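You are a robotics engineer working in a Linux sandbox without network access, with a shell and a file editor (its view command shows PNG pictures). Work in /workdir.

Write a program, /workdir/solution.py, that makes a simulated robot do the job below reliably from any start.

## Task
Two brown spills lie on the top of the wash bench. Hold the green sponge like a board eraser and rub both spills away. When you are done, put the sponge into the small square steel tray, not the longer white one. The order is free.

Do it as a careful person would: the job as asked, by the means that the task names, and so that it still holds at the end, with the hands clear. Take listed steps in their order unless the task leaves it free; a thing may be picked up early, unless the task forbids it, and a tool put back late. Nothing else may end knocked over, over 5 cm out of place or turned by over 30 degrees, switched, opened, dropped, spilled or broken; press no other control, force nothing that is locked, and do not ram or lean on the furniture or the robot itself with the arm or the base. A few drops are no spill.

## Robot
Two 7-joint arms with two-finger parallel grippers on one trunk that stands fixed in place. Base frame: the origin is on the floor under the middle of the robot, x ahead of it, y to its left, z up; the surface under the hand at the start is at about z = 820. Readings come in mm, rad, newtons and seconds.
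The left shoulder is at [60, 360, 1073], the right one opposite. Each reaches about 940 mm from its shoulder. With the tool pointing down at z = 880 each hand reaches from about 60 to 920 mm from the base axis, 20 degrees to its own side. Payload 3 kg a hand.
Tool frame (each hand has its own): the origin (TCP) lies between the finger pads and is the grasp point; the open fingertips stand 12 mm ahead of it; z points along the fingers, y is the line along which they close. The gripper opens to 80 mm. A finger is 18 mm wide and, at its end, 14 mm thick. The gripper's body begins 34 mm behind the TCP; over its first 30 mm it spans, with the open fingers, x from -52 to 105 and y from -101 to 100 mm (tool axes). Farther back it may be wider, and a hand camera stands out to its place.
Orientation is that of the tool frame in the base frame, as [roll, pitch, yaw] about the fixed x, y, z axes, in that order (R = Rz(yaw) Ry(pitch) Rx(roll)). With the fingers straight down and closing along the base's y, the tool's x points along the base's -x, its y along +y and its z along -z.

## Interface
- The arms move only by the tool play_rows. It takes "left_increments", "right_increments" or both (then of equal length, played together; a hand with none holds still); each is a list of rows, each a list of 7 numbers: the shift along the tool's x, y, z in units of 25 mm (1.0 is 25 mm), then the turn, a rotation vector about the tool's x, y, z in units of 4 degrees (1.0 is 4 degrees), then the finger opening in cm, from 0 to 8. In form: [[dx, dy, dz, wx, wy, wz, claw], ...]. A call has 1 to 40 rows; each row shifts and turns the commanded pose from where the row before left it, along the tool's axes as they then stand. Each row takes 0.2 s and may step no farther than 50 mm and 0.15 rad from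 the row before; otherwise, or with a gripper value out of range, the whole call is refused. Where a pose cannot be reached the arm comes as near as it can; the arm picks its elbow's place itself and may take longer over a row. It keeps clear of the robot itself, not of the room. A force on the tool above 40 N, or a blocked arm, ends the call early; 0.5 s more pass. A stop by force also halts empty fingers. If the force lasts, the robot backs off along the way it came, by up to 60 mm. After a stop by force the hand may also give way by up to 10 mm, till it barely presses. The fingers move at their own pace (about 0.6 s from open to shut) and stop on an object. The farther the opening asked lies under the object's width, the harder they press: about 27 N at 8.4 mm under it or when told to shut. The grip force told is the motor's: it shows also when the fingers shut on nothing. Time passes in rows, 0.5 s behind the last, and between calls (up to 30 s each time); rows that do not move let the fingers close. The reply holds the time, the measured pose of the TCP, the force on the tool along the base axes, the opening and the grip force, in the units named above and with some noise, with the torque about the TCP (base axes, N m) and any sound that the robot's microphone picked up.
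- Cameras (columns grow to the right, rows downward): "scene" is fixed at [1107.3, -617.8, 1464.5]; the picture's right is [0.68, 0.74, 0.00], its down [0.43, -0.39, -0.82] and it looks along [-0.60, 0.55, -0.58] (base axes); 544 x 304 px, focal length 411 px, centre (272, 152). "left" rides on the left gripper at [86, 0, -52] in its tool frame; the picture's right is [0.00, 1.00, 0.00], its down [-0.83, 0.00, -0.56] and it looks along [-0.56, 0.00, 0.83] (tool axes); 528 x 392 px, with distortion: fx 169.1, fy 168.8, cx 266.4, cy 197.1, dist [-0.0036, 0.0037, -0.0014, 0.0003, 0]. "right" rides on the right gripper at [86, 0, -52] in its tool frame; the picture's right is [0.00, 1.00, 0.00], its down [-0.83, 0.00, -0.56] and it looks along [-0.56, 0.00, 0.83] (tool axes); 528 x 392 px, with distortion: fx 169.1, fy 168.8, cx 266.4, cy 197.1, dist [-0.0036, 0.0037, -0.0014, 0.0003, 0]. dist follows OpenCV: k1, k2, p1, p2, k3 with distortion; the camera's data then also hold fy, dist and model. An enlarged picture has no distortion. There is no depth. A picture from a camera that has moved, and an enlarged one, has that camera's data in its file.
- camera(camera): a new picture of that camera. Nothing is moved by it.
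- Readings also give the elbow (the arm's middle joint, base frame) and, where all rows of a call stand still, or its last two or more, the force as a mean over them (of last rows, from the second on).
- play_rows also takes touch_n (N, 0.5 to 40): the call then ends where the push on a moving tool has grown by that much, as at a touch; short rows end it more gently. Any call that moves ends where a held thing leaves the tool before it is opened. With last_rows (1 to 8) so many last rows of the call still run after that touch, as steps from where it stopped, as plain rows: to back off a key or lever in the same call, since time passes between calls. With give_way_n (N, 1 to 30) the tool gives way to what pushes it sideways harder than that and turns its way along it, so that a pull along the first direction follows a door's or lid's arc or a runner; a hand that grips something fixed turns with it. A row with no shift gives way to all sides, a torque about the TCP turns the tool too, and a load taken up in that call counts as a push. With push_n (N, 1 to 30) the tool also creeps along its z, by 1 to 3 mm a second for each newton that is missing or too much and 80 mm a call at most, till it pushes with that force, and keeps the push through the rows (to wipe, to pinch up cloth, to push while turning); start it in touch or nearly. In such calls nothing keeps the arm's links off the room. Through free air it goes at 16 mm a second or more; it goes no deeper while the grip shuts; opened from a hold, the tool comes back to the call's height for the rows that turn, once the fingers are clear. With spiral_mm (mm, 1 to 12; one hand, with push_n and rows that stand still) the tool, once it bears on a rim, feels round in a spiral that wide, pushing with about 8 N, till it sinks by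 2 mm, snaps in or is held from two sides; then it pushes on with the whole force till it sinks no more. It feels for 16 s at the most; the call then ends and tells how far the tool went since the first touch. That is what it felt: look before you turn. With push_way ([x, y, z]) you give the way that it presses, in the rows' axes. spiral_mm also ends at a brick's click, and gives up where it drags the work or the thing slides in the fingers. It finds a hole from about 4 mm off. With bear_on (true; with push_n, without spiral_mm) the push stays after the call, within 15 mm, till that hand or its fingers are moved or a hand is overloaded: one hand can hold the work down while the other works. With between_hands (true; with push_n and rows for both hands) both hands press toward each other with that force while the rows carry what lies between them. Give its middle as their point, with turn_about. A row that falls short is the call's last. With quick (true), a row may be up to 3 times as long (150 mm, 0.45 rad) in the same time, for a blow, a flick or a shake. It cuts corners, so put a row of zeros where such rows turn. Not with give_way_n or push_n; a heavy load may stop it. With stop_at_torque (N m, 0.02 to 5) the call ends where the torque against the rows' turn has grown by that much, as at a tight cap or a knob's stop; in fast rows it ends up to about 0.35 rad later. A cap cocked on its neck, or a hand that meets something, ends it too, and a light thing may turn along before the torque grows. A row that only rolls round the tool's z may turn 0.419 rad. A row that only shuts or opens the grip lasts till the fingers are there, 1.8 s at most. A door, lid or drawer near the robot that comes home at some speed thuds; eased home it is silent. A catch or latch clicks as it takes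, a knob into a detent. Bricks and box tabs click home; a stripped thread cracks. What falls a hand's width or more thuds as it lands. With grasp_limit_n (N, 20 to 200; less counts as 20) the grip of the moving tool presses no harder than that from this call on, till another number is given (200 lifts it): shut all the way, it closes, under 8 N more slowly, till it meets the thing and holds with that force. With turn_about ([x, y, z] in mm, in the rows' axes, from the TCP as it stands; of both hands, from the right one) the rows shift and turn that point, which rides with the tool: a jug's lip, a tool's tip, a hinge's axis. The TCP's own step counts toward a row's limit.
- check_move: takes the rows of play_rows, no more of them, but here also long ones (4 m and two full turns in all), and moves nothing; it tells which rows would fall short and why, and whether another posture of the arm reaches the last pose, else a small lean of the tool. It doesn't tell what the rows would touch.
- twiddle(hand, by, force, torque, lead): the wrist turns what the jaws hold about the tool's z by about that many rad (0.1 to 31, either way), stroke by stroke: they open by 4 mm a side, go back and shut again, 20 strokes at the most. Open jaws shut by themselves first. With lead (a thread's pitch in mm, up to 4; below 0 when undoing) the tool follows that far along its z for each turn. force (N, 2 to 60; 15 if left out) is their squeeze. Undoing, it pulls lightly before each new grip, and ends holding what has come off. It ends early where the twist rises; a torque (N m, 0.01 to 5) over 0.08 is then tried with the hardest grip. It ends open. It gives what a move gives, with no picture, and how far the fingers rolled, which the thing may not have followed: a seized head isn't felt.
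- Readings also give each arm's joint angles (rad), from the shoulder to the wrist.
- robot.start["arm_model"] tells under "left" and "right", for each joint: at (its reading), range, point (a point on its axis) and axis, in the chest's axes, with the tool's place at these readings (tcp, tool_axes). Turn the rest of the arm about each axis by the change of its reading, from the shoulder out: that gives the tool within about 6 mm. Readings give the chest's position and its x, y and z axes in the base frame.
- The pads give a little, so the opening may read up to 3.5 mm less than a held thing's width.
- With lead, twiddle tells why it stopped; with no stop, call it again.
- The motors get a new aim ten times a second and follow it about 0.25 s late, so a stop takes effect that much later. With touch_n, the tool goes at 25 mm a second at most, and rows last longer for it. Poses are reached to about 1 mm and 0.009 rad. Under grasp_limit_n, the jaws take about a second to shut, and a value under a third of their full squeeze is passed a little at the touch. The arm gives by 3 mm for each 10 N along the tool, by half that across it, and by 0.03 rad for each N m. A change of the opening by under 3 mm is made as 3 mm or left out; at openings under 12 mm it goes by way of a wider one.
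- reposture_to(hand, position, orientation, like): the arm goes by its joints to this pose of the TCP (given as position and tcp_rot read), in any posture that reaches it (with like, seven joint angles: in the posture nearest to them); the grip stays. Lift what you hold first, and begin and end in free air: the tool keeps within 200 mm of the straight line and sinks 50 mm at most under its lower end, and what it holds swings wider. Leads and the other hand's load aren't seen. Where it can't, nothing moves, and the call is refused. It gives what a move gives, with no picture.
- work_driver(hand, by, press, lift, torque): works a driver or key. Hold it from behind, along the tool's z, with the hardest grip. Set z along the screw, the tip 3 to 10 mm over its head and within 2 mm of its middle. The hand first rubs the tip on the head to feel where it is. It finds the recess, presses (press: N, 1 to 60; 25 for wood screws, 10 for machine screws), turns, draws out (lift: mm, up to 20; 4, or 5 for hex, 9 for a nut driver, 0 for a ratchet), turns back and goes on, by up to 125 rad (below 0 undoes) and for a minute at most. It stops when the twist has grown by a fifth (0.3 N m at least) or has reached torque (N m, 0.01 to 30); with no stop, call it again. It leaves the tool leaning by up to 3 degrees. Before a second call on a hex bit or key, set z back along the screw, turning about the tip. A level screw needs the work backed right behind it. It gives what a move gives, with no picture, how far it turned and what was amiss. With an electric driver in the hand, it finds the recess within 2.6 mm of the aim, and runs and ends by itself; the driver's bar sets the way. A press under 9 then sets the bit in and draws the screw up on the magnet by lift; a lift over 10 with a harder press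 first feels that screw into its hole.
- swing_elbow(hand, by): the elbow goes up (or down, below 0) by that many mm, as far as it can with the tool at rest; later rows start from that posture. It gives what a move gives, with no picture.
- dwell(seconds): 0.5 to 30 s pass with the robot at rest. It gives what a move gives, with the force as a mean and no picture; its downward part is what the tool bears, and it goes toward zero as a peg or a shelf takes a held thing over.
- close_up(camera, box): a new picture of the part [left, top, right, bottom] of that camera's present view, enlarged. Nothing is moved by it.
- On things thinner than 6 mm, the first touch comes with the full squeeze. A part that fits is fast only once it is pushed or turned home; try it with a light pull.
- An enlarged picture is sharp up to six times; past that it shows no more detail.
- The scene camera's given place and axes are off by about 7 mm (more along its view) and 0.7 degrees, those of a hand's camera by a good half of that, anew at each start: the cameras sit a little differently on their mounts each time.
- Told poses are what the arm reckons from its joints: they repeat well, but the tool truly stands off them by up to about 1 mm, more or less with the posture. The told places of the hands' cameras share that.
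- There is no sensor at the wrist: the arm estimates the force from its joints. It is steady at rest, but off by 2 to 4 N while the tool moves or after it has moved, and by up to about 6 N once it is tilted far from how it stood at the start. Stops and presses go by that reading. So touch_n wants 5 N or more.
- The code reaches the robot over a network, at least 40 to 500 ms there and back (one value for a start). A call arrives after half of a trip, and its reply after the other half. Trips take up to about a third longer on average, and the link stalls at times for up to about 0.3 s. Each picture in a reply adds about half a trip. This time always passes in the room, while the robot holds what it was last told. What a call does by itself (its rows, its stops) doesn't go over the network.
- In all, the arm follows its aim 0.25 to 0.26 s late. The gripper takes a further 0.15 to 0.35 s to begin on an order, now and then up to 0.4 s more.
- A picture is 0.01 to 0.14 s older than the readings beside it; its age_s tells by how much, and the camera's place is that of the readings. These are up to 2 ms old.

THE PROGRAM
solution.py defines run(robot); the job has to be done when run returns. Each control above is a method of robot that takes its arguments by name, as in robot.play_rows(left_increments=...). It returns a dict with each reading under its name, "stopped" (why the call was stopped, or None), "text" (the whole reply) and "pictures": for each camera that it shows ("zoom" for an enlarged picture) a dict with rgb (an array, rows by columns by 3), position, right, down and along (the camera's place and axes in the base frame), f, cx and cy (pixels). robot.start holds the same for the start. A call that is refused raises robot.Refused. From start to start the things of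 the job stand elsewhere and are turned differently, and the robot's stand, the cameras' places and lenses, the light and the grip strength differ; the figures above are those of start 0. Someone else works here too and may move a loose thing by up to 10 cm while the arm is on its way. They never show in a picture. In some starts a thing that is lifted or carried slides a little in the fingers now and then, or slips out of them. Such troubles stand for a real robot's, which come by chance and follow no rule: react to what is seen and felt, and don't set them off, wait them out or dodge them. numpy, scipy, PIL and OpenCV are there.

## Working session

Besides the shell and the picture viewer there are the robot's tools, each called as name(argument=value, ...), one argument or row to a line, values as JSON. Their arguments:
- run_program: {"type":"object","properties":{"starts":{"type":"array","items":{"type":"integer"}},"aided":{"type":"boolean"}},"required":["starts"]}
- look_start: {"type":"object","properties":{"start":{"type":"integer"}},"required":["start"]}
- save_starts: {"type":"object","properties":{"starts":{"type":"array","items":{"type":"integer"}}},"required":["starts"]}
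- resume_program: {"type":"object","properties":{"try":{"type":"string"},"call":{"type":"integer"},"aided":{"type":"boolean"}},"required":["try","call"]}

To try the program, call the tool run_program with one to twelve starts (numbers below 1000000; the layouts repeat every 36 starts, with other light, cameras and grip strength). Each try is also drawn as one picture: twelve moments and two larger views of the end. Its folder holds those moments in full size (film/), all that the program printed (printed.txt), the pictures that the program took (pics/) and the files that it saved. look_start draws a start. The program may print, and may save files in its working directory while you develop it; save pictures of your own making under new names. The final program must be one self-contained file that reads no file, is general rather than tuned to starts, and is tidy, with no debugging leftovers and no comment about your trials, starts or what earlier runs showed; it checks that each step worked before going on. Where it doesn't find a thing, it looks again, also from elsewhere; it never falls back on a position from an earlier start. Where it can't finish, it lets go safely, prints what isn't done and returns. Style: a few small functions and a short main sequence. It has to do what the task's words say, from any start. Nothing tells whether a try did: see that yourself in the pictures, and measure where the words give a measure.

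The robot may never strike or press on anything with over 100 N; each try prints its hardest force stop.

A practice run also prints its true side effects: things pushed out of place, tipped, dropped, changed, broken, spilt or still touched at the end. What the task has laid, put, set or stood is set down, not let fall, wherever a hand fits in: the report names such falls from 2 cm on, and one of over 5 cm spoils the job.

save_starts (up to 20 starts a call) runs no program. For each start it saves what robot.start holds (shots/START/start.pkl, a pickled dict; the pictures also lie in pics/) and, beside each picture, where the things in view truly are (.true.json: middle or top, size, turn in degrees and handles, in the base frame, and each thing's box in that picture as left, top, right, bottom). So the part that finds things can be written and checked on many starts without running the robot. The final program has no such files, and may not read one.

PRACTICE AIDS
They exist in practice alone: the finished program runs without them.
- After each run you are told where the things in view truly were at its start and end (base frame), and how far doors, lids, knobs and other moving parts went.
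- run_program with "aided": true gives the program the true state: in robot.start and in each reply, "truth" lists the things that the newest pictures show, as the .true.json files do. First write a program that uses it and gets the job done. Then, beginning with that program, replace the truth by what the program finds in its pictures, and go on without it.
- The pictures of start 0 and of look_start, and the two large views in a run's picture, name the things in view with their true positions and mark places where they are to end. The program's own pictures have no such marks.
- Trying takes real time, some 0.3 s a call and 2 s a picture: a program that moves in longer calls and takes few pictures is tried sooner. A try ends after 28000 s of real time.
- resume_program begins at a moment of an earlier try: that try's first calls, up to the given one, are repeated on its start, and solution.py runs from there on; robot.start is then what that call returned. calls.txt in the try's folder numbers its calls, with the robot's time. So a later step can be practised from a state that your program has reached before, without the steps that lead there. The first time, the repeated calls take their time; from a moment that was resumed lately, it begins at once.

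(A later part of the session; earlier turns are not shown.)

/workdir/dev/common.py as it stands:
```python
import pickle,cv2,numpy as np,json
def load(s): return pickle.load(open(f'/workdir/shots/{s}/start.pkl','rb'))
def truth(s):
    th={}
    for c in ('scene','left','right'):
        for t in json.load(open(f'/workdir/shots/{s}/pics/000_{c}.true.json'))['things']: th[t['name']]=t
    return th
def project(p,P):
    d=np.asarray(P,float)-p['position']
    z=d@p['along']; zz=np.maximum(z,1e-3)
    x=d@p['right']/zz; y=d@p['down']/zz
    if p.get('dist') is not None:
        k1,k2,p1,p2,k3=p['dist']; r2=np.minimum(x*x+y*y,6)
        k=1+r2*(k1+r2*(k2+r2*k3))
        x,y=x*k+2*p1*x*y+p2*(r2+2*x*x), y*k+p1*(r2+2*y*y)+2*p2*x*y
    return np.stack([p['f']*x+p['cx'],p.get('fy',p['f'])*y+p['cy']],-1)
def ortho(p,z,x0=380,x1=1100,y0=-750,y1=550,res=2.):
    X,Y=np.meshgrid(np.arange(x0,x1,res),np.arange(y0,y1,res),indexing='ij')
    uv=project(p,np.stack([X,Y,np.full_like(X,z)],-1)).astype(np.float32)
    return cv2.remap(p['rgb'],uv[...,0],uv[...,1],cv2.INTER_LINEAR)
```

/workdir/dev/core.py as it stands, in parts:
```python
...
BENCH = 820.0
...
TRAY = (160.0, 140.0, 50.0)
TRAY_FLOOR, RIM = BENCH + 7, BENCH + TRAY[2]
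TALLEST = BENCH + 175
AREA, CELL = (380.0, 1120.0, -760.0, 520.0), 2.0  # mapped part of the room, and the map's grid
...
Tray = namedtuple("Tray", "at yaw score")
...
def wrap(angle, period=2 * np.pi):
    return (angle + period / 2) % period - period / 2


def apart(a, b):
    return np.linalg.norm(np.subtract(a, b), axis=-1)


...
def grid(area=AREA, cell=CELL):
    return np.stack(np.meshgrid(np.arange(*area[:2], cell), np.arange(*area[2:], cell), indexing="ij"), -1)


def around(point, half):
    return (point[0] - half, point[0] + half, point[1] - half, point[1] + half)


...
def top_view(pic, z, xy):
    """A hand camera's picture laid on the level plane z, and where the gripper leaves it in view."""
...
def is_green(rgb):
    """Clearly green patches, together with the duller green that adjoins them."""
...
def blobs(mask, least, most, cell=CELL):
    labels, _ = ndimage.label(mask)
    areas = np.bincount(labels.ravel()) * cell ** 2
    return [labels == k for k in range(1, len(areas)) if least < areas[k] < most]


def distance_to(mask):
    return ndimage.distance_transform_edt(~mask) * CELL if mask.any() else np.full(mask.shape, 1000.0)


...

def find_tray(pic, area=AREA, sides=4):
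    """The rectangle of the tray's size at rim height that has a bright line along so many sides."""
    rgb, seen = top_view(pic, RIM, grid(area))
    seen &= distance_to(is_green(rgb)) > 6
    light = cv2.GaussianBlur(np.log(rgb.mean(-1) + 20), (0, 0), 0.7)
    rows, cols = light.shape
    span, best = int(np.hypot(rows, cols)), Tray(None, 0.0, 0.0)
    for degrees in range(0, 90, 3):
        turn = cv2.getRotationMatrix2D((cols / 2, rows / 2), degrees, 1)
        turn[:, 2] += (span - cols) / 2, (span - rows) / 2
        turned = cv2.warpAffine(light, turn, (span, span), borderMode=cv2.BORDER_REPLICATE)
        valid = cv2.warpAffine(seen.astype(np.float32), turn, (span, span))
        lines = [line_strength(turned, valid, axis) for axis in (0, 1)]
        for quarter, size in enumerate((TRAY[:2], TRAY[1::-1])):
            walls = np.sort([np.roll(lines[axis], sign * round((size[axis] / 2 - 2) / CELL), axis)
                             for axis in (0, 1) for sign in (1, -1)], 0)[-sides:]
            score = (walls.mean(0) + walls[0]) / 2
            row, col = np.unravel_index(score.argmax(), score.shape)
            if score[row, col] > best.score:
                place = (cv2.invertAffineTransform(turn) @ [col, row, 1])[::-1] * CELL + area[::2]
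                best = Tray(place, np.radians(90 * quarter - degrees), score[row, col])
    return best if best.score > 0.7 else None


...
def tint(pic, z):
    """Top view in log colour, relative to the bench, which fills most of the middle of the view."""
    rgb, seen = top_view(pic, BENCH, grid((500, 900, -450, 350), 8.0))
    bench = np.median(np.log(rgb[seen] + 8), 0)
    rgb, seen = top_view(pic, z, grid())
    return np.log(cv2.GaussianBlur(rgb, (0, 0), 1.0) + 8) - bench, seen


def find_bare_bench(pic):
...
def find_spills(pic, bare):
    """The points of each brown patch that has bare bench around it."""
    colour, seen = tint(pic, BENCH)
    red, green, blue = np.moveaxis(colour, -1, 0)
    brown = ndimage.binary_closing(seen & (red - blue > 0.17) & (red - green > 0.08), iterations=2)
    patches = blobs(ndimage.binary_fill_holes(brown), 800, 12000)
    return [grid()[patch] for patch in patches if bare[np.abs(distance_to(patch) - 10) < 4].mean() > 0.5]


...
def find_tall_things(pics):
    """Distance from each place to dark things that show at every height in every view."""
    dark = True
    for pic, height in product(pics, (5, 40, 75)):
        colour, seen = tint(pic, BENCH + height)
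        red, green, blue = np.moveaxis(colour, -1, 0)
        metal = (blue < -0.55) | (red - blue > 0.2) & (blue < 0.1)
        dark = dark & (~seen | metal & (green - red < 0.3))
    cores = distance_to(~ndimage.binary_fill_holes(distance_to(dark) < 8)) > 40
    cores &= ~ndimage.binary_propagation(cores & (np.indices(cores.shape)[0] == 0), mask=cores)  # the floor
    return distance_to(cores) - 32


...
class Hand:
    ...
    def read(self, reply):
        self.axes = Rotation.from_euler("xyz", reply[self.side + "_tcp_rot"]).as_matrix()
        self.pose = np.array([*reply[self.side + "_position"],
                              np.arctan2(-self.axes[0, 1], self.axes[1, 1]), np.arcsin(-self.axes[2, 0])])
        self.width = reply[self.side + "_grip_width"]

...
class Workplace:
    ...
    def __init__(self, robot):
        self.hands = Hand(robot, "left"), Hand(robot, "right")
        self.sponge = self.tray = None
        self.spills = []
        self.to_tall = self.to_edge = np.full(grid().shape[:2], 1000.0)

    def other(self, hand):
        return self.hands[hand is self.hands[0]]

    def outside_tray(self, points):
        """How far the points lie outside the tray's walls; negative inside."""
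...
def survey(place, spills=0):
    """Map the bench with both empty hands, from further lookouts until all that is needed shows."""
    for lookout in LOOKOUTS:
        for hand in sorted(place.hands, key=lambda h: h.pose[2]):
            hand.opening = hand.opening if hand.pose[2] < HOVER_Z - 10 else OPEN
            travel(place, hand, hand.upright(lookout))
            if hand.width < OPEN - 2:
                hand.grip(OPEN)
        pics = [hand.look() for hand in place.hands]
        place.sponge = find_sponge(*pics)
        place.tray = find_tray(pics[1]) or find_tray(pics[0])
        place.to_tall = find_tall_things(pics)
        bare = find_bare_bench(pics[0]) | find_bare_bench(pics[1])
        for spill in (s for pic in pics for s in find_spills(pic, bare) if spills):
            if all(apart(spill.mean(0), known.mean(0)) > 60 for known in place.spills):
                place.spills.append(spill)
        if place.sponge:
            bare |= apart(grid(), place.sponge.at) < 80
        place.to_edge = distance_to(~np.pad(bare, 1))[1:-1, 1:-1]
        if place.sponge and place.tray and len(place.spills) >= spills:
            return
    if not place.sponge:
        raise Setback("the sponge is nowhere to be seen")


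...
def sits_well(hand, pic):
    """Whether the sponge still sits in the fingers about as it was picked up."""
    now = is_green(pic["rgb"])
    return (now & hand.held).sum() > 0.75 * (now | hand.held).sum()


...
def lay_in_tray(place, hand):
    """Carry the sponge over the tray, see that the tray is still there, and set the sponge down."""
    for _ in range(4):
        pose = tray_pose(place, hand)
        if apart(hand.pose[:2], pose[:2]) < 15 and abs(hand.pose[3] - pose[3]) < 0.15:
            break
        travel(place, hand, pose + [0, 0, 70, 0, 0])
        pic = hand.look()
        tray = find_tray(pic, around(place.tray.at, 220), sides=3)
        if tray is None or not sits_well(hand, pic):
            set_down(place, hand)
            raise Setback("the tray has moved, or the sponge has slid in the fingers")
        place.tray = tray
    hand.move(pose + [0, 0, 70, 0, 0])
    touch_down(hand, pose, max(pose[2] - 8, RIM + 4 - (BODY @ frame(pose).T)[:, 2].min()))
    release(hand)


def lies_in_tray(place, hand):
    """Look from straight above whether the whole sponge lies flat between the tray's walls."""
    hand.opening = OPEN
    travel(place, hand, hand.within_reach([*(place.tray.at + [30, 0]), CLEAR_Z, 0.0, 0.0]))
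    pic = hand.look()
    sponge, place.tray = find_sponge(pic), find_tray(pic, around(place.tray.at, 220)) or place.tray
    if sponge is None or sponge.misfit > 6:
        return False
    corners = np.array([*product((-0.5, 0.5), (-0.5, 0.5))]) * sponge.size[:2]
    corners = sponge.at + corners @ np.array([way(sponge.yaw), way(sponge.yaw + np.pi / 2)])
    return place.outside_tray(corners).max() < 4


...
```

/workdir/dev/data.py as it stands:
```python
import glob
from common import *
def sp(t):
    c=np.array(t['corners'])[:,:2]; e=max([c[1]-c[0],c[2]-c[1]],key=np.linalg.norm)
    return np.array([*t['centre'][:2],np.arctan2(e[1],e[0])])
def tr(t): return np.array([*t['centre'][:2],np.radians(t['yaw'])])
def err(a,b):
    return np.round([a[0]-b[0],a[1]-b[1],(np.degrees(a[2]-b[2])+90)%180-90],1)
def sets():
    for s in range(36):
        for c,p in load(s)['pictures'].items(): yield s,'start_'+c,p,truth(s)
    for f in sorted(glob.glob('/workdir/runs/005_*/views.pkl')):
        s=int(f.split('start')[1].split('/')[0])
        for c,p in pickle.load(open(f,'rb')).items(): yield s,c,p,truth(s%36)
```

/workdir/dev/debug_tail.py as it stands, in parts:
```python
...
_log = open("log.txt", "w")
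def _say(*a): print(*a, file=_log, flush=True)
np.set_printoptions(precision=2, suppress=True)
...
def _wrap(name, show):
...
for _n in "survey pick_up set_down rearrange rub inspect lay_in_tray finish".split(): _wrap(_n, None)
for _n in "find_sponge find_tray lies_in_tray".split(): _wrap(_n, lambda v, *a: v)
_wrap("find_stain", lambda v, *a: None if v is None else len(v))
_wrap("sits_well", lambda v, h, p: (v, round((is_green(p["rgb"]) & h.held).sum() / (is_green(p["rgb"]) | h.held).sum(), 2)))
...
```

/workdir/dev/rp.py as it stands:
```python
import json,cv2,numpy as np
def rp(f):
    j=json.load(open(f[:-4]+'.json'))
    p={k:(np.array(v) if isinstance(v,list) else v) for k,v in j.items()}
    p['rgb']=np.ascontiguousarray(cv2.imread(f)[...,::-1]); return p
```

View /workdir/dev/m.png

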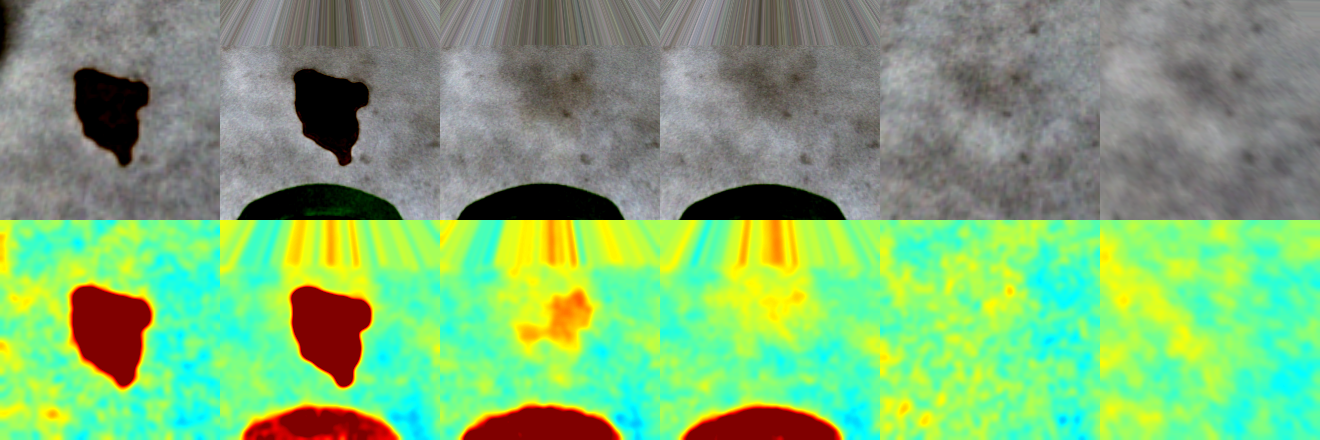

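```bash
cd /workdir; cat > dev/t8.py <<'E'
import sys; sys.path.insert(0,'dev')
from rp import *; from core import *
import data as D, glob, pickle
S=[(s,D.load(s)['pictures']) for s in range(36)]+[(int(f.split('start')[1].split('/')[0]),pickle.load(open(f,'rb'))) for f in sorted(glob.glob('/workdir/runs/005_*/views.pkl'))]
S.append((3,{'left':rp('runs/007_start3/pics/003_left.png'),'right':rp('runs/007_start3/pics/004_right.png')}))
rows=[]
for s,P in S:
    for c in ('left','right'):
        pic=P[c]; bare=find_bare_bench(pic)
        colour, seen = tint(pic, BENCH)
        red, green, blue = np.moveaxis(colour, -1, 0)
        brown = ndimage.binary_closing(seen & (red - blue > 0.17) & (red - green > 0.08), iterations=2)
        for patch in blobs(ndimage.binary_fill_holes(brown), 800, 12000):
            d=distance_to(patch); ring=np.abs(d-10)<4
            pts=grid()[patch]
            rows.append((s,c[0],*pts.mean(0).round(),patch.sum()*4,round(bare[ring].mean(),2),round(seen[ring].mean(),2),*np.median(colour[patch],0).round(2),*np.ptp(pts,axis=0)))
pickle.dump(rows,open('dev/spillrows.pkl','wb'))
real=[r for r in rows if 580<r[2]<740 and 0<r[3]<320]
fake=[r for r in rows if r not in real]
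A=np.array([r[2:] for r in real],float)
np.set_printoptions(suppress=True,precision=2,linewidth=150)
print(len(real)); print(np.percentile(A,[0,5,50,95,100],axis=0))
for r in real:
    if r[5]<0.75 or r[4]<2500: print('real?',np.array(r[2:],float),r[:2])
for r in fake:
    if r[5]>0.15: print('fake',np.array(r[2:],float),r[:2])
E
python3 dev/t8.py
```

```text
184
[[ 589.     10.    944.      0.4     0.53   -0.8    -1.19   -1.59   64.     48.  ]
 [ 595.     21.   3816.      0.5     0.85   -0.59   -0.89   -1.07   80.     66.  ]
 [ 648.    124.   4254.      0.72    1.     -0.38   -0.58   -0.7    90.     72.  ]
 [ 717.85  294.85 4686.2     0.86    1.     -0.24   -0.43   -0.51   94.     78.  ]
 [ 723.    311.   4772.      0.9     1.     -0.1    -0.26   -0.32   96.     80.  ]]
real? [ 615.     66.   4696.      0.72    1.     -0.33   -0.54   -0.66   92.     78.  ] (1, 'l')
real? [ 592.    247.   4200.      0.67    1.     -0.48   -0.68   -0.78   90.     70.  ] (1, 'r')
real? [ 612.     69.   4304.      0.61    1.     -0.35   -0.56   -0.66   90.     76.  ] (1, 'r')
real? [ 693.    295.   4000.      0.7     1.     -0.37   -0.55   -0.64   86.     68.  ] (2, 'l')
real? [ 714.    123.   4036.      0.7     1.     -0.3    -0.49   -0.58   86.     72.  ] (2, 'l')
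real? [ 648.    197.   4152.      0.64    1.     -0.39   -0.58   -0.68   90.     68.  ] (3, 'l')
real? [ 668.     21.   3872.      0.6     1.     -0.23   -0.43   -0.56   78.     66.  ] (3, 'l')
real? [ 646.    199.   4084.      0.68    1.     -0.44   -0.63   -0.72   88.     68.  ] (3, 'r')
real? [ 665.     22.   3860.      0.64    1.     -0.31   -0.51   -0.66   80.     66.  ] (3, 'r')
real? [ 648.    247.   4276.      0.74    1.     -0.35   -0.54   -0.64   90.     70.  ] (4, 'l')
real? [ 648.    245.   4324.      0.71    0.86   -0.43   -0.58   -0.7    90.     68.  ] (4, 'r')
real? [ 648.    249.   4028.      0.51    0.83   -0.43   -0.61   -0.7    88.     68.  ] (5, 'r')
real? [ 668.     70.   4196.      0.7     1.     -0.32   -0.51   -0.61   88.     74.  ] (5, 'r')
real? [ 620.    117.   4428.      0.73    1.     -0.31   -0.55   -0.7    90.     76.  ] (6, 'l')
real? [ 698.    249.   4340.      0.71    1.     -0.46   -0.64   -0.75   92.     70.  ] (8, 'l')
real? [ 720.     70.   4384.      0.73    1.     -0.39   -0.6    -0.72   90.     76.  ] (8, 'l')
real? [ 698.    254.   4136.      0.68    1.     -0.36   -0.51   -0.58   90.     72.  ] (8, 'r')
real? [ 721.     75.   4312.      0.66    1.     -0.38   -0.57   -0.67   88.     76.  ] (8, 'r')
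real? [ 645.    200.   4208.      0.7     1.     -0.43   -0.64   -0.77   90.     68.  ] (9, 'l')
real? [ 666.     22.   4260.      0.67    1.     -0.4    -0.64   -0.81   88.     72.  ] (9, 'l')
real? [ 597.    245.   3748.      0.41    0.78   -0.43   -0.62   -0.72   88.     64.  ] (10, 'r')
real? [ 617.     70.   4064.      0.57    1.     -0.37   -0.59   -0.71   86.     74.  ] (10, 'r')
real? [ 645.    199.   3972.      0.59    1.     -0.35   -0.54   -0.64   86.     66.  ] (11, 'l')
real? [ 665.     23.   3960.      0.52    1.     -0.27   -0.47   -0.57   86.     72.  ] (11, 'l')
real? [ 653.    203.   3732.      0.5     1.     -0.24   -0.41   -0.44   88.     64.  ] (11, 'r')
real? [ 674.     24.   4192.      0.57    1.     -0.21   -0.38   -0.45   88.     74.  ] (11, 'r')
real? [ 699.    251.   4352.      0.73    1.     -0.46   -0.66   -0.79   92.     70.  ] (12, 'l')
real? [ 718.     75.   4248.      0.74    1.     -0.42   -0.65   -0.8    88.     74.  ] (12, 'l')
real? [ 699.    241.   3856.      0.46    0.81   -0.52   -0.72   -0.85   86.     68.  ] (12, 'r')
real? [ 719.     65.   3936.      0.56    1.     -0.31   -0.49   -0.58   86.     72.  ] (12, 'r')
real? [ 688.    200.   4212.      0.67    1.     -0.5    -0.68   -0.77   88.     70.  ] (13, 'r')
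real? [ 709.     21.   4260.      0.69    1.     -0.34   -0.53   -0.61   90.     74.  ] (13, 'r')
real? [ 647.    298.   4020.      0.66    1.     -0.33   -0.52   -0.59   86.     68.  ] (14, 'l')
real? [ 669.    124.   4092.      0.74    1.     -0.3    -0.51   -0.61   86.     74.  ] (14, 'l')
real? [ 672.    111.   4068.      0.65    1.     -0.29   -0.47   -0.53   88.     72.  ] (14, 'r')
real? [ 670.    280.   1276.      0.4     0.56   -0.31   -0.47   -0.51   74.     48.  ] (14, 'r')
real? [ 722.     72.   4472.      0.62    1.     -0.25   -0.43   -0.5    92.     76.  ] (16, 'l')
real? [ 693.    236.   3756.      0.55    0.85   -0.3    -0.45   -0.51   88.     68.  ] (16, 'r')
real? [ 714.     62.   4128.      0.59    1.     -0.2    -0.38   -0.43   88.     72.  ] (16, 'r')
real? [ 651.    256.   4244.      0.67    1.     -0.42   -0.61   -0.68   90.     68.  ] (17, 'r')
real? [ 671.     76.   4380.      0.67    1.     -0.48   -0.72   -0.87   90.     76.  ] (17, 'r')
real? [ 640.    235.   3996.      0.53    0.83   -0.58   -0.81   -0.94   88.     68.  ] (18, 'r')
real? [ 662.     60.   4068.      0.64    1.     -0.42   -0.64   -0.76   86.     72.  ] (18, 'r')
real? [ 641.    302.   4300.      0.7     1.     -0.45   -0.65   -0.75   90.     70.  ] (19, 'l')
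real? [ 650.    291.   3816.      0.55    1.     -0.42   -0.6    -0.65   88.     68.  ] (19, 'r')
real? [ 670.    115.   4132.      0.66    1.     -0.41   -0.62   -0.72   86.     72.  ] (19, 'r')
real? [ 613.     73.   3816.      0.7     1.     -0.23   -0.4    -0.53   78.     66.  ] (20, 'r')
real? [ 639.    248.   4188.      0.72    1.     -0.36   -0.55   -0.66   90.     68.  ] (21, 'l')
real? [ 660.     72.   4244.      0.72    1.     -0.36   -0.58   -0.7    88.     74.  ] (21, 'l')
real? [ 654.    251.   4040.      0.56    1.     -0.42   -0.61   -0.68   88.     70.  ] (21, 'r')
real? [ 675.     72.   4292.      0.63    1.     -0.4    -0.63   -0.76   88.     74.  ] (21, 'r')
real? [ 601.    248.   4096.      0.74    1.     -0.45   -0.64   -0.76   88.     68.  ] (22, 'l')
real? [ 621.     75.   3980.      0.66    1.     -0.37   -0.58   -0.72   86.     72.  ] (22, 'l')
real? [ 619.     65.   4148.      0.69    1.     -0.32   -0.5    -0.6    88.     72.  ] (22, 'r')
real? [ 594.    206.   4004.      0.6     1.     -0.37   -0.54   -0.6    86.     68.  ] (25, 'r')
real? [ 615.     25.   4196.      0.62    1.     -0.25   -0.44   -0.52   88.     74.  ] (25, 'r')
real? [ 640.    199.   4048.      0.59    0.99   -0.32   -0.49   -0.56   90.     70.  ] (26, 'l')
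real? [ 662.     22.   4148.      0.69    1.     -0.31   -0.5    -0.58   88.     74.  ] (26, 'l')
real? [ 645.    187.   3832.      0.57    1.     -0.42   -0.59   -0.69   84.     66.  ] (26, 'r')
real? [ 666.     12.   3948.      0.6     1.     -0.24   -0.42   -0.49   86.     70.  ] (26, 'r')
real? [ 712.     21.   4168.      0.68    1.     -0.32   -0.51   -0.59   88.     72.  ] (27, 'r')
real? [ 589.    244.   3644.      0.42    1.     -0.42   -0.61   -0.68   84.     64.  ] (28, 'r')
real? [ 611.     69.   3860.      0.48    1.     -0.21   -0.39   -0.45   84.     70.  ] (28, 'r')
real? [ 617.     68.   4276.      0.72    1.     -0.4    -0.63   -0.77   88.     74.  ] (29, 'l')
real? [ 599.    245.   4220.      0.68    1.     -0.52   -0.74   -0.84   88.     68.  ] (29, 'r')
real? [ 620.     66.   4296.      0.63    1.     -0.43   -0.66   -0.79   90.     74.  ] (29, 'r')
real? [623.   279.   944.     0.47   0.53  -0.38  -0.56  -0.64  64.    54.  ] (30, 'r')
real? [ 666.     70.   4332.      0.74    1.     -0.33   -0.51   -0.59   90.     74.  ] (31, 'r')
real? [665.   240.   996.     0.42   0.54  -0.26  -0.43  -0.47  66.    50.  ] (31, 'r')
real? [ 619.     64.   4656.      0.72    1.     -0.29   -0.5    -0.61   94.     78.  ] (33, 'l')
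real? [ 597.    249.   4024.      0.63    1.     -0.44   -0.61   -0.69   86.     66.  ] (33, 'r')
real? [ 619.     71.   4168.      0.6     1.     -0.3    -0.48   -0.57   88.     72.  ] (33, 'r')
real? [ 675.     69.   4528.      0.74    1.     -0.43   -0.68   -0.81   90.     76.  ] (34, 'l')
real? [ 647.    244.   4028.      0.56    1.     -0.5    -0.71   -0.8    90.     66.  ] (34, 'r')
real? [ 668.     67.   4060.      0.5     1.     -0.41   -0.64   -0.76   86.     72.  ] (34, 'r')
real? [ 647.    236.   3776.      0.58    1.     -0.35   -0.53   -0.59   84.     64.  ] (35, 'r')
real? [ 667.     62.   3980.      0.62    1.     -0.26   -0.44   -0.52   86.     70.  ] (35, 'r')
real? [ 617.     82.   4312.      0.72    1.     -0.4    -0.63   -0.79   90.     74.  ] (36, 'l')
real? [ 606.    255.   4500.      0.64    0.8    -0.69   -0.98   -1.2    94.     72.  ] (36, 'r')
real? [ 615.     70.   4524.      0.72    1.     -0.29   -0.5    -0.62   90.     76.  ] (37, 'l')
real? [ 701.    295.   4204.      0.69    1.     -0.42   -0.61   -0.72   90.     70.  ] (38, 'l')
real? [ 699.    300.   4012.      0.65    1.     -0.32   -0.48   -0.53   90.     66.  ] (38, 'r')
real? [ 720.    123.   4140.      0.66    1.     -0.26   -0.44   -0.5    88.     72.  ] (38, 'r')
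real? [ 662.     25.   3956.      0.62    1.     -0.26   -0.45   -0.6    82.     66.  ] (39, 'l')
real? [ 649.    207.   4064.      0.5     1.     -0.38   -0.56   -0.63   88.     68.  ] (39, 'r')
real? [ 668.     28.   3876.      0.57    1.     -0.27   -0.46   -0.59   78.     66.  ] (39, 'r')
real? [ 645.    245.   4196.      0.69    1.     -0.59   -0.81   -0.96   90.     70.  ] (40, 'r')
real? [ 666.     68.   4240.      0.7     1.     -0.41   -0.63   -0.73   88.     74.  ] (40, 'r')
real? [ 642.    249.   4236.      0.66    1.     -0.38   -0.56   -0.66   90.     70.  ] (41, 'l')
real? [ 663.     70.   4192.      0.62    1.     -0.34   -0.55   -0.67   88.     74.  ] (41, 'l')
real? [ 649.    258.   4480.      0.74    1.     -0.45   -0.64   -0.72   92.     72.  ] (41, 'r')
real? [ 611.    288.   2100.      0.4     0.57   -0.69   -0.96   -1.09   84.     56.  ] (42, 'r')
real? [ 616.    116.   4176.      0.68    1.     -0.38   -0.59   -0.68   88.     74.  ] (42, 'r')
real? [ 695.    247.   4028.      0.67    1.     -0.43   -0.61   -0.67   88.     66.  ] (44, 'r')
real? [ 715.     69.   4160.      0.69    1.     -0.38   -0.57   -0.65   88.     72.  ] (44, 'r')
real? [ 667.     14.   4416.      0.69    1.     -0.39   -0.63   -0.77   90.     76.  ] (45, 'l')
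real? [ 642.    189.   4096.      0.63    1.     -0.47   -0.68   -0.77   88.     68.  ] (45, 'r')
real? [ 664.     13.   4200.      0.65    1.     -0.41   -0.65   -0.77   88.     74.  ] (45, 'r')
real? [ 648.    184.   3928.      0.71    1.     -0.3    -0.48   -0.54   88.     66.  ] (47, 'r')
real? [ 669.     10.   4168.      0.72    1.     -0.28   -0.48   -0.56   90.     74.  ] (47, 'r')
real? [ 668.     21.   3896.      0.6     1.     -0.32   -0.53   -0.71   80.     66.  ] (3, 'l')
real? [ 647.    200.   4168.      0.66    1.     -0.44   -0.66   -0.75   88.     68.  ] (3, 'r')
real? [ 666.     23.   3896.      0.64    1.     -0.33   -0.54   -0.71   80.     66.  ] (3, 'r')
```

```bash
cd /workdir; python3 - <<'E'
s=open('dev/core.py').read()
def rep(a,b):
    global s
    assert s.count(a)==1,(s.count(a),a)
    s=s.replace(a,b)
rep("TRAY_FLOOR, RIM = BENCH + 7,","TRAY_FLOOR, RIM = BENCH + 4,")
rep('''    patches = blobs(ndimage.binary_fill_holes(brown), 800, 12000)
    return [grid()[patch] for patch in patches if bare[np.abs(distance_to(patch) - 10) < 4].mean() > 0.5]
''','''    spills = []
    for patch in blobs(ndimage.binary_fill_holes(brown), 1500, 12000):
        ring = np.abs(distance_to(patch) - 14) < 4
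        if np.median(green[patch]) < -0.1 and bare[ring].mean() > 0.5 and seen[ring].mean() > 0.75:
            spills.append(grid()[patch])
    return spills
''')
rep('''The points of each brown patch that has bare bench around it.''','''The points of each dark brown patch that is wholly in view, with bare bench around it.''')
rep('''        bare = find_bare_bench(pics[0]) | find_bare_bench(pics[1])
        for spill in (s for pic in pics for s in find_spills(pic, bare) if spills):
            if all(apart(spill.mean(0), known.mean(0)) > 60 for known in place.spills):
                place.spills.append(spill)
''','''        bare = False
        for pic in pics:
            bare_here = find_bare_bench(pic)
            bare = bare | bare_here
            for spill in find_spills(pic, bare_here) if len(place.spills) < spills else ():
                if all(apart(spill.mean(0), known.mean(0)) > 60 for known in place.spills):
                    place.spills.append(spill)
''')
rep('''    dark = True
''','''    dark, shown = True, False
''')
rep('''        dark = dark & (~seen | metal & (green - red < 0.3))
    cores = distance_to(~ndimage.binary_fill_holes(distance_to(dark) < 8)) > 40
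''','''        dark, shown = dark & (~seen | metal & (green - red < 0.3)), shown | seen & (height == 5)
    cores = distance_to(~ndimage.binary_fill_holes(distance_to(dark & shown) < 8)) > 40
''')
rep('''def find_tray(pic, area=AREA, sides=4):
    """The rectangle of the tray's size at rim height that has a bright line along so many sides."""
''','''def find_tray(pic, near=None, sides=4):
    """The rectangle of the tray's size at rim height that has a bright line along so many sides."""
    area = AREA if near is None else around(near.at, 220)
''')
rep('''        for quarter, size in enumerate((TRAY[:2], TRAY[1::-1])):
''','''        for yaw, size in zip(np.radians([-degrees, 90 - degrees]), (TRAY[:2], TRAY[1::-1])):
            if sides < 4 and abs(wrap(yaw - near.yaw, np.pi)) > 0.6:
                continue
''')
rep("Tray(place, np.radians(90 * quarter - degrees), score[row, col])","Tray(place, yaw, score[row, col])")
rep("find_tray(pic, around(place.tray.at, 220), sides=3)","find_tray(pic, place.tray, sides=3)")
rep("find_tray(pic, around(place.tray.at, 220)) or","find_tray(pic, place.tray) or")
rep("> 0.75 * (now | hand.held)","> 0.6 * (now | hand.held)")
open('dev/core.py','w').write(s)
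t=open('dev/debug_tail.py').read()
t=t.replace('''_wrap("find_stain", lambda v, *a: None if v is None else len(v))''','''def _peak(pic, spill):
    m = spill.mean(0); r = apart(spill, m).max() + 12; xy = grid(around(m, r + 25)); rgb, seen = top_view(pic, BENCH, xy)
    seen &= distance_to(is_green(rgb)) > 10; inside = apart(xy, m) < r
    c = np.log(cv2.GaussianBlur(rgb, (0, 0), 1.5) + 8); w = c[..., 0] - c[..., 2]; w -= np.median(w[seen & ~inside])
    return round(float(np.percentile(w[seen & inside], 99)), 3)
_wrap("find_stain", lambda v, *a: None if v is None else (len(v), _peak(*a), a[1].mean(0).round()))''')
t=t.replace('''def _say(*a): print(*a, file=_log, flush=True)''','''def _say(*a): print(" ".join(map(str, a)).replace("np.float64", "").replace("np.float32", "").replace("array", ""), file=_log, flush=True)''')
t=t.replace('''for _n in "find_sponge find_tray lies_in_tray".split(): _wrap(_n, lambda v, *a: v)''','''_wrap("lies_in_tray", lambda v, *a: v)
_wrap("find_sponge", lambda v, *a: v and (v.at.round(), round(np.degrees(v.yaw)), v.size[2], round(v.misfit, 1)))
_wrap("find_tray", lambda v, *a, **k: v and (v.at.round(), round(np.degrees(v.yaw)), round(v.score, 2)))''')
open('dev/debug_tail.py','w').write(t)
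E
cat dev/core.py dev/debug_tail.py > solution.py; python3 -c "
import sys; sys.path.insert(0,'dev'); import core"
```

```text
(no output)
```

run_program(
  starts=[48,49,50,51,52,53],
  aided=true,
)

```text
start 48: the program ran to its end; ended at 389 s after 192 calls; force stops 0; side effects: none; picture: runs/008_start48/film.png
truly, at the start (base frame, mm): sponge middle [667.0, -65.0, 836.0]; drip tray middle [853.0, -432.0, 845.0], turned 53.0 degrees; ultrasonic bath start button middle [733.0, 520.0, 850.0], slid to -0.0 (shut 0.0, open 5.0); ultrasonic bath lid middle [839.0, 600.0, 1003.0], turned to -0.0 degrees (shut 0.0, open 100.0)
truly, at the end (base frame, mm): sponge middle [851.0, -432.0, 840.0]; drip tray middle [853.0, -432.0, 845.0], turned 53.0 degrees
truly, parts that move: ultrasonic bath start button slides from 0 (shut) to 5 (open) mm: -0 at the start, -0 to -0 on the way, -0 at the end; ultrasonic bath lid turns from 0 (shut) to 100 (open) degrees: -0 at the start, -0 to -0 on the way, -0 at the end
Setback in rubbing away the spill at [699. 250.]: the sponge slipped out of the fingers
Setback in rubbing away the spill at [699. 250.]: the sponge slipped out of the fingers
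Setback in rubbing away the spill at [699. 250.]: the sponge slipped out of the fingers
Setback in rubbing away the spill at [699. 250.]: the sponge slipped out of the fingers
Setback in rubbing away the spill at [699. 250.]: the sponge slipped out of the fingers
Setback in rubbing away the spill at [699. 250.]: the sponge slipped out of the fingers
Not done: rubbing away the spill at [699. 250.]
Setback in rubbing away the spill at [720.  74.]: the sponge slipped out of the fingers
Setback in rubbing away the spill at [720.  74.]: the sponge slipped out of the fingers

start 49: the program ran to its end; ended at 472 s after 165 calls; force stops 0; side effects: drip tray was pushed out of place; wash sponge was dropped, not set down; sponge was let fall 5 cm into its place; picture: runs/008_start49/film.png
truly, at the start (base frame, mm): sponge middle [565.0, -94.0, 836.0]; drip tray middle [597.0, -573.0, 845.0], turned 53.0 degrees
truly, at the end (base frame, mm): sponge middle [647.0, -565.0, 836.0]; drip tray middle [848.0, -979.0, 25.0], turned -25.0 degrees; ultrasonic bath start button middle [733.0, 470.0, 850.0], slid to -0.0 (shut 0.0, open 5.0)
truly, parts that move: ultrasonic bath start button slides from 0 (shut) to 5 (open) mm: -0 at the start, -0 to -0 on the way, -0 at the end; ultrasonic bath lid turns from 0 (shut) to 100 (open) degrees: -0 at the start, -0 to -0 on the way, -0 at the end; ultrasonic bath power switch turns from 0 (shut) to 90 (open) degrees: -0 at the start, -0 to -0 on the way, -0 at the end
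Setback in putting the sponge into the steel tray: the sponge slipped out of the fingers
Setback in putting the sponge into the steel tray: the sponge slipped out of the fingers
Setback in putting the sponge into the steel tray: the sponge slipped out of the fingers
Setback in putting the sponge into the steel tray: the steel tray is nowhere to be seen
Setback in putting the sponge into the steel tray: the steel tray is nowhere to be seen
Setback in putting the sponge into the steel tray: the steel tray is nowhere to be seen
Not done: putting the sponge into the steel tray

start 50: the program ran to its end; ended at 186 s after 70 calls; force stops 0; side effects: none; picture: runs/008_start50/film.png
truly, at the start (base frame, mm): sponge middle [564.0, -188.0, 836.0]; drip tray middle [551.0, -363.0, 845.0], turned 49.0 degrees; ultrasonic bath start button middle [683.0, 570.0, 850.0], slid to -0.0 (shut 0.0, open 5.0); smeared pump casing middle [800.0, -260.0, 904.0], turned 0.0 degrees
truly, at the end (base frame, mm): sponge middle [547.0, -364.0, 840.0]; drip tray middle [551.0, -363.0, 845.0], turned 49.0 degrees; ultrasonic bath start button middle [683.0, 570.0, 850.0], slid to -0.0 (shut 0.0, open 5.0)
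truly, parts that move: ultrasonic bath start button slides from 0 (shut) to 5 (open) mm: -0 at the start, -0 to -0 on the way, -0 at the end; ultrasonic bath lid turns from 0 (shut) to 100 (open) degrees: -0 at the start, -0 to -0 on the way, -0 at the end
Both spills are rubbed away and the sponge lies in the steel tray.

start 51: the program ran to its end; ended at 243 s after 113 calls; force stops 0; side effects: none; picture: runs/008_start51/film.png
truly, at the start (base frame, mm): sponge middle [540.0, -164.0, 836.0]; drip tray middle [646.0, -434.0, 845.0], turned 5.0 degrees; smeared pump casing middle [884.0, -140.0, 904.0], turned 0.0 degrees; measuring jug middle [1004.0, -320.0, 892.0], turned -90.0 degrees
truly, at the end (base frame, mm): sponge middle [647.0, -434.0, 840.0]; drip tray middle [646.0, -434.0, 845.0], turned 5.0 degrees; ultrasonic bath start button middle [633.0, 570.0, 850.0], slid to -0.0 (shut 0.0, open 5.0); ultrasonic bath lid middle [739.0, 650.0, 1003.0], turned to -0.0 degrees (shut 0.0, open 100.0)
truly, parts that move: ultrasonic bath lid turns from 0 (shut) to 100 (open) degrees: -0 at the start, -0 to -0 on the way, -0 at the end; ultrasonic bath start button slides from 0 (shut) to 5 (open) mm: -0 at the start, -0 to -0 on the way, -0 at the end
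Setback in rubbing away the spill at [593. 298.]: the sponge is not under the hand
Setback in rubbing away the spill at [593. 298.]: the sponge is not under the hand
Setback in rubbing away the spill at [593. 298.]: the sponge is not under the hand
Setback in rubbing away the spill at [593. 298.]: the sponge is not under the hand
Setback in rubbing away the spill at [593. 298.]: the sponge is not under the hand
Setback in rubbing away the spill at [593. 298.]: the sponge is not under the hand
Not done: rubbing away the spill at [593. 298.]
Setback in rubbing away the spill at [614. 115.]: the sponge is not under the hand
Setback in rubbing away the spill at [614. 115.]: the sponge is not under the hand
Setback in rubbing away the spill at [614. 115.]: the sponge is not under the hand
Setback in rubbing away the spill at [614. 115.]: the sponge is not under the hand
Setback in rubbing away the spill at [614. 115.]: the sponge is not under the hand
Setback in rubbing away the spill at [614. 115.]: the sponge is not under the hand
Not done: rubbing away the spill at [614. 115.]

start 52: the program ran to its end; ended at 281 s after 124 calls; force stops 0; side effects: none; picture: runs/008_start52/film.png
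truly, at the start (base frame, mm): sponge middle [824.0, 68.0, 836.0]; drip tray middle [613.0, -442.0, 845.0], turned 15.0 degrees
truly, at the end (base frame, mm): sponge middle [615.0, -439.0, 840.0]; drip tray middle [613.0, -442.0, 845.0], turned 15.0 degrees
truly, parts that move: ultrasonic bath start button slides from 0 (shut) to 5 (open) mm: -0 at the start, -0 to -0 on the way, -0 at the end
Setback in rubbing away the spill at [698. 249.]: the sponge is not under the hand
Setback in rubbing away the spill at [698. 249.]: the sponge is not under the hand
Setback in rubbing away the spill at [698. 249.]: the sponge is not under the hand
Setback in rubbing away the spill at [698. 249.]: the sponge is not under the hand
Setback in rubbing away the spill at [698. 249.]: the sponge is not under the hand
Setback in rubbing away the spill at [698. 249.]: the sponge is not under the hand
Not done: rubbing away the spill at [698. 249.]
Setback in rubbing away the spill at [719.  68.]: the sponge is not under the hand
Setback in rubbing away the spill at [719.  68.]: the sponge is not under the hand
Setback in rubbing away the spill at [719.  68.]: the sponge is not under the hand
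Setback in rubbing away the spill at [719.  68.]: the sponge is not under the hand
Setback in rubbing away the spill at [719.  68.]: the sponge is not under the hand
Setback in rubbing away the spill at [719.  68.]: the sponge is not under the hand
Not done: rubbing away the spill at [719.  68.]

start 53: the program ran to its end; ended at 284 s after 102 calls; force stops 0; side effects: none; picture: runs/008_start53/film.png
truly, at the start (base frame, mm): sponge middle [564.0, -205.0, 836.0]; drip tray middle [787.0, -408.0, 845.0], turned -2.0 degrees
truly, at the end (base frame, mm): sponge middle [785.0, -414.0, 840.0]; drip tray middle [787.0, -408.0, 845.0], turned -2.0 degrees; ultrasonic bath start button middle [683.0, 520.0, 850.0], slid to -0.0 (shut 0.0, open 5.0); ultrasonic bath lid middle [789.0, 600.0, 1003.0], turned to -0.0 degrees (shut 0.0, open 100.0)
truly, parts that move: ultrasonic bath start button slides from 0 (shut) to 5 (open) mm: -0 at the start, -0 to -0 on the way, -0 at the end; ultrasonic bath lid turns from 0 (shut) to 100 (open) degrees: -0 at the start, -0 to -0 on the way, -0 at the end
Setback in rubbing away the spill at [650. 247.]: the sponge is not under the hand
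Setback in rubbing away the spill at [650. 247.]: the sponge is not under the hand
Setback in rubbing away the spill at [650. 247.]: the sponge is not under the hand
Both spills are rubbed away and the sponge lies in the steel tray.
```

```bash
cd /workdir; cut -c1-190 runs/008_start48/log.txt | sed -n 1,62p
```

```text
survey
   1 r 6  t 1.8 [589.7, -264.7, 1180.6] F [-1.1, 2.0, -0.4] w 79.9  
   2 l 6  t 3.6 [589.7, 265.3, 1180.1] F [1.8, 0.1, 1.9] w 79.9  
   3 cam left [('S', [667.0, -65.0, 836.0], 852.0), ('T', [853.0, -432.0, 845.0], 53.0)]
   4 cam right [('S', [667.0, -65.0, 836.0], 852.0), ('T', [853.0, -432.0, 845.0], 53.0)]
       find_sponge -> (([670., -63.]), 48, 32.0, (0.7))
       find_tray -> (([ 851., -435.]), 54, (0.95))
survey
   5 l 4  t 9.0 [590.0, 265.1, 1179.8] F [1.9, 0.1, 2.1] w 79.9  
   6 r 4  t 10.4 [590.5, -265.6, 1179.2] F [-2.3, 1.5, -0.4] w 79.9  
   7 cam left [('S', [667.0, -65.0, 836.0], 852.0), ('T', [853.0, -432.0, 845.0], 53.0)]
   8 cam right [('S', [667.0, -65.0, 836.0], 852.0), ('T', [853.0, -432.0, 845.0], 53.0)]
       find_sponge -> (([670., -63.]), 48, 32.0, (0.7))
       find_tray -> (([ 851., -435.]), 54, (0.93))
pick_up
   9 r 8  t 16.3 [449.7, -399.7, 1179.9] F [0.0, 1.1, 1.6] w 79.9  
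   10 l 16  t 20.3 [669.4, -63.0, 898.6] F [1.4, 0.1, 1.7] w 79.9  
   11 cam left [('S', [667.0, -65.0, 836.0], 852.0), ('T', [853.0, -432.0, 845.0], 53.0)]
       find_sponge -> (([668., -63.]), 47, 32.0, (0.8))
   12 l 1  t 21.5 [668.1, -63.7, 900.4] F [0.4, 0.5, 1.5] w 79.9  
   13 l 15 {'touch_n': 8.0} t 25.1 [667.8, -63.6, 843.8] F [-0.3, -0.4, 1.8] w 79.9  
   14 cam left [('S', [667.0, -65.0, 836.0], 852.0), ('T', [853.0, -432.0, 845.0], 53.0)]
       find_sponge -> (([666., -65.]), 47, 32.0, (1.2))
   15 l 2  t 28.8 [667.9, -63.8, 845.9] F [-0.3, -0.4, 6.0] w 16.5  
   16 cam left [('S', [667.0, -65.0, 838.0], 855.0), ('T', [853.0, -432.0, 845.0], 53.0)]
   17 l 4  t 30.6 [668.3, -61.8, 915.8] F [-0.4, 0.4, 1.2] w 15.9  
   18 cam left [('S', [668.0, -63.0, 902.0], 924.0), ('T', [853.0, -432.0, 845.0], 53.0)]
       sits_well -> (np.True_, (0.72))
inspect
   19 l 16  t 34.7 [770.4, 249.7, 955.7] F [1.2, 0.6, -0.3] w 5.7  
   !! inspect the sponge slipped out of the fingers
survey
   20 l 12  t 38.5 [590.5, 265.5, 1179.5] F [0.4, -0.7, 1.7] w 79.9  ['heard: thud']
   21 r 8  t 40.8 [590.2, -265.3, 1179.4] F [2.1, 2.4, 0.9] w 79.9  
   22 cam left [('S', [790.0, 230.0, 836.0], 852.0), ('T', [853.0, -432.0, 845.0], 53.0)]
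   23 cam right [('S', [790.0, 230.0, 836.0], 852.0), ('T', [853.0, -432.0, 845.0], 53.0)]
       find_sponge -> (([791., 231.]), -24, 32.0, (1.1))
       find_tray -> (([ 851., -435.]), 54, (0.91))
pick_up
   24 r 8  t 46.7 [449.5, -399.5, 1180.2] F [0.2, 1.8, 2.2] w 79.9  
   25 l 12  t 49.8 [790.0, 230.8, 898.3] F [0.1, 0.9, 1.9] w 79.9  
   26 cam left [('S', [790.0, 230.0, 836.0], 852.0), ('T', [853.0, -432.0, 845.0], 53.0)]
       find_sponge -> (([792., 230.]), 157, 32.0, (0.9))
   27 l 1  t 50.9 [792.4, 230.3, 900.6] F [0.3, 0.8, 0.5] w 79.9  
   28 l 15 {'touch_n': 8.0} t 54.6 [792.6, 229.7, 843.5] F [0.5, -0.5, 0.6] w 79.9  
   29 cam left [('S', [790.0, 230.0, 836.0], 852.0), ('T', [853.0, -432.0, 845.0], 53.0)]
       find_sponge -> (([789., 231.]), -22, 32.0, (1.1))
   30 l 2  t 57.2 [792.9, 229.6, 846.0] F [1.0, 0.6, 6.6] w 15.9  
   31 cam left [('S', [791.0, 230.0, 838.0], 856.0), ('T', [853.0, -432.0, 845.0], 53.0)]
   32 l 4  t 58.9 [791.9, 230.2, 915.2] F [0.2, 1.1, -0.2] w 15.4  
   33 l 1  t 60.4 [792.6, 230.9, 918.7] F [0.0, -0.9, -0.4] w 5.9  
   !! pick_up the sponge slipped out of the fingers
survey
   34 l 12  t 63.4 [589.8, 264.9, 1179.8] F [1.7, -1.4, 0.6] w 79.9  
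   35 r 8  t 65.9 [590.5, -265.1, 1179.7] F [-1.2, 2.2, 1.1] w 79.9  
   36 cam left [('S', [755.0, 220.0, 836.0], 852.0), ('T', [853.0, -432.0, 845.0], 53.0)]
   37 cam right [('S', [755.0, 220.0, 836.0], 852.0), ('T', [853.0, -432.0, 845.0], 53.0)]
       find_sponge -> (([756., 222.]), -19, 32.0, (1.0))
       find_tray -> (([ 851., -435.]), 54, (0.91))
pick_up
   38 r 8  t 71.7 [449.8, -400.4, 1179.9] F [2.1, 1.0, 1.6] w 79.9  
   39 l 12  t 74.8 [755.9, 220.6, 899.6] F [-0.9, -1.2, 1.0] w 79.9  
```

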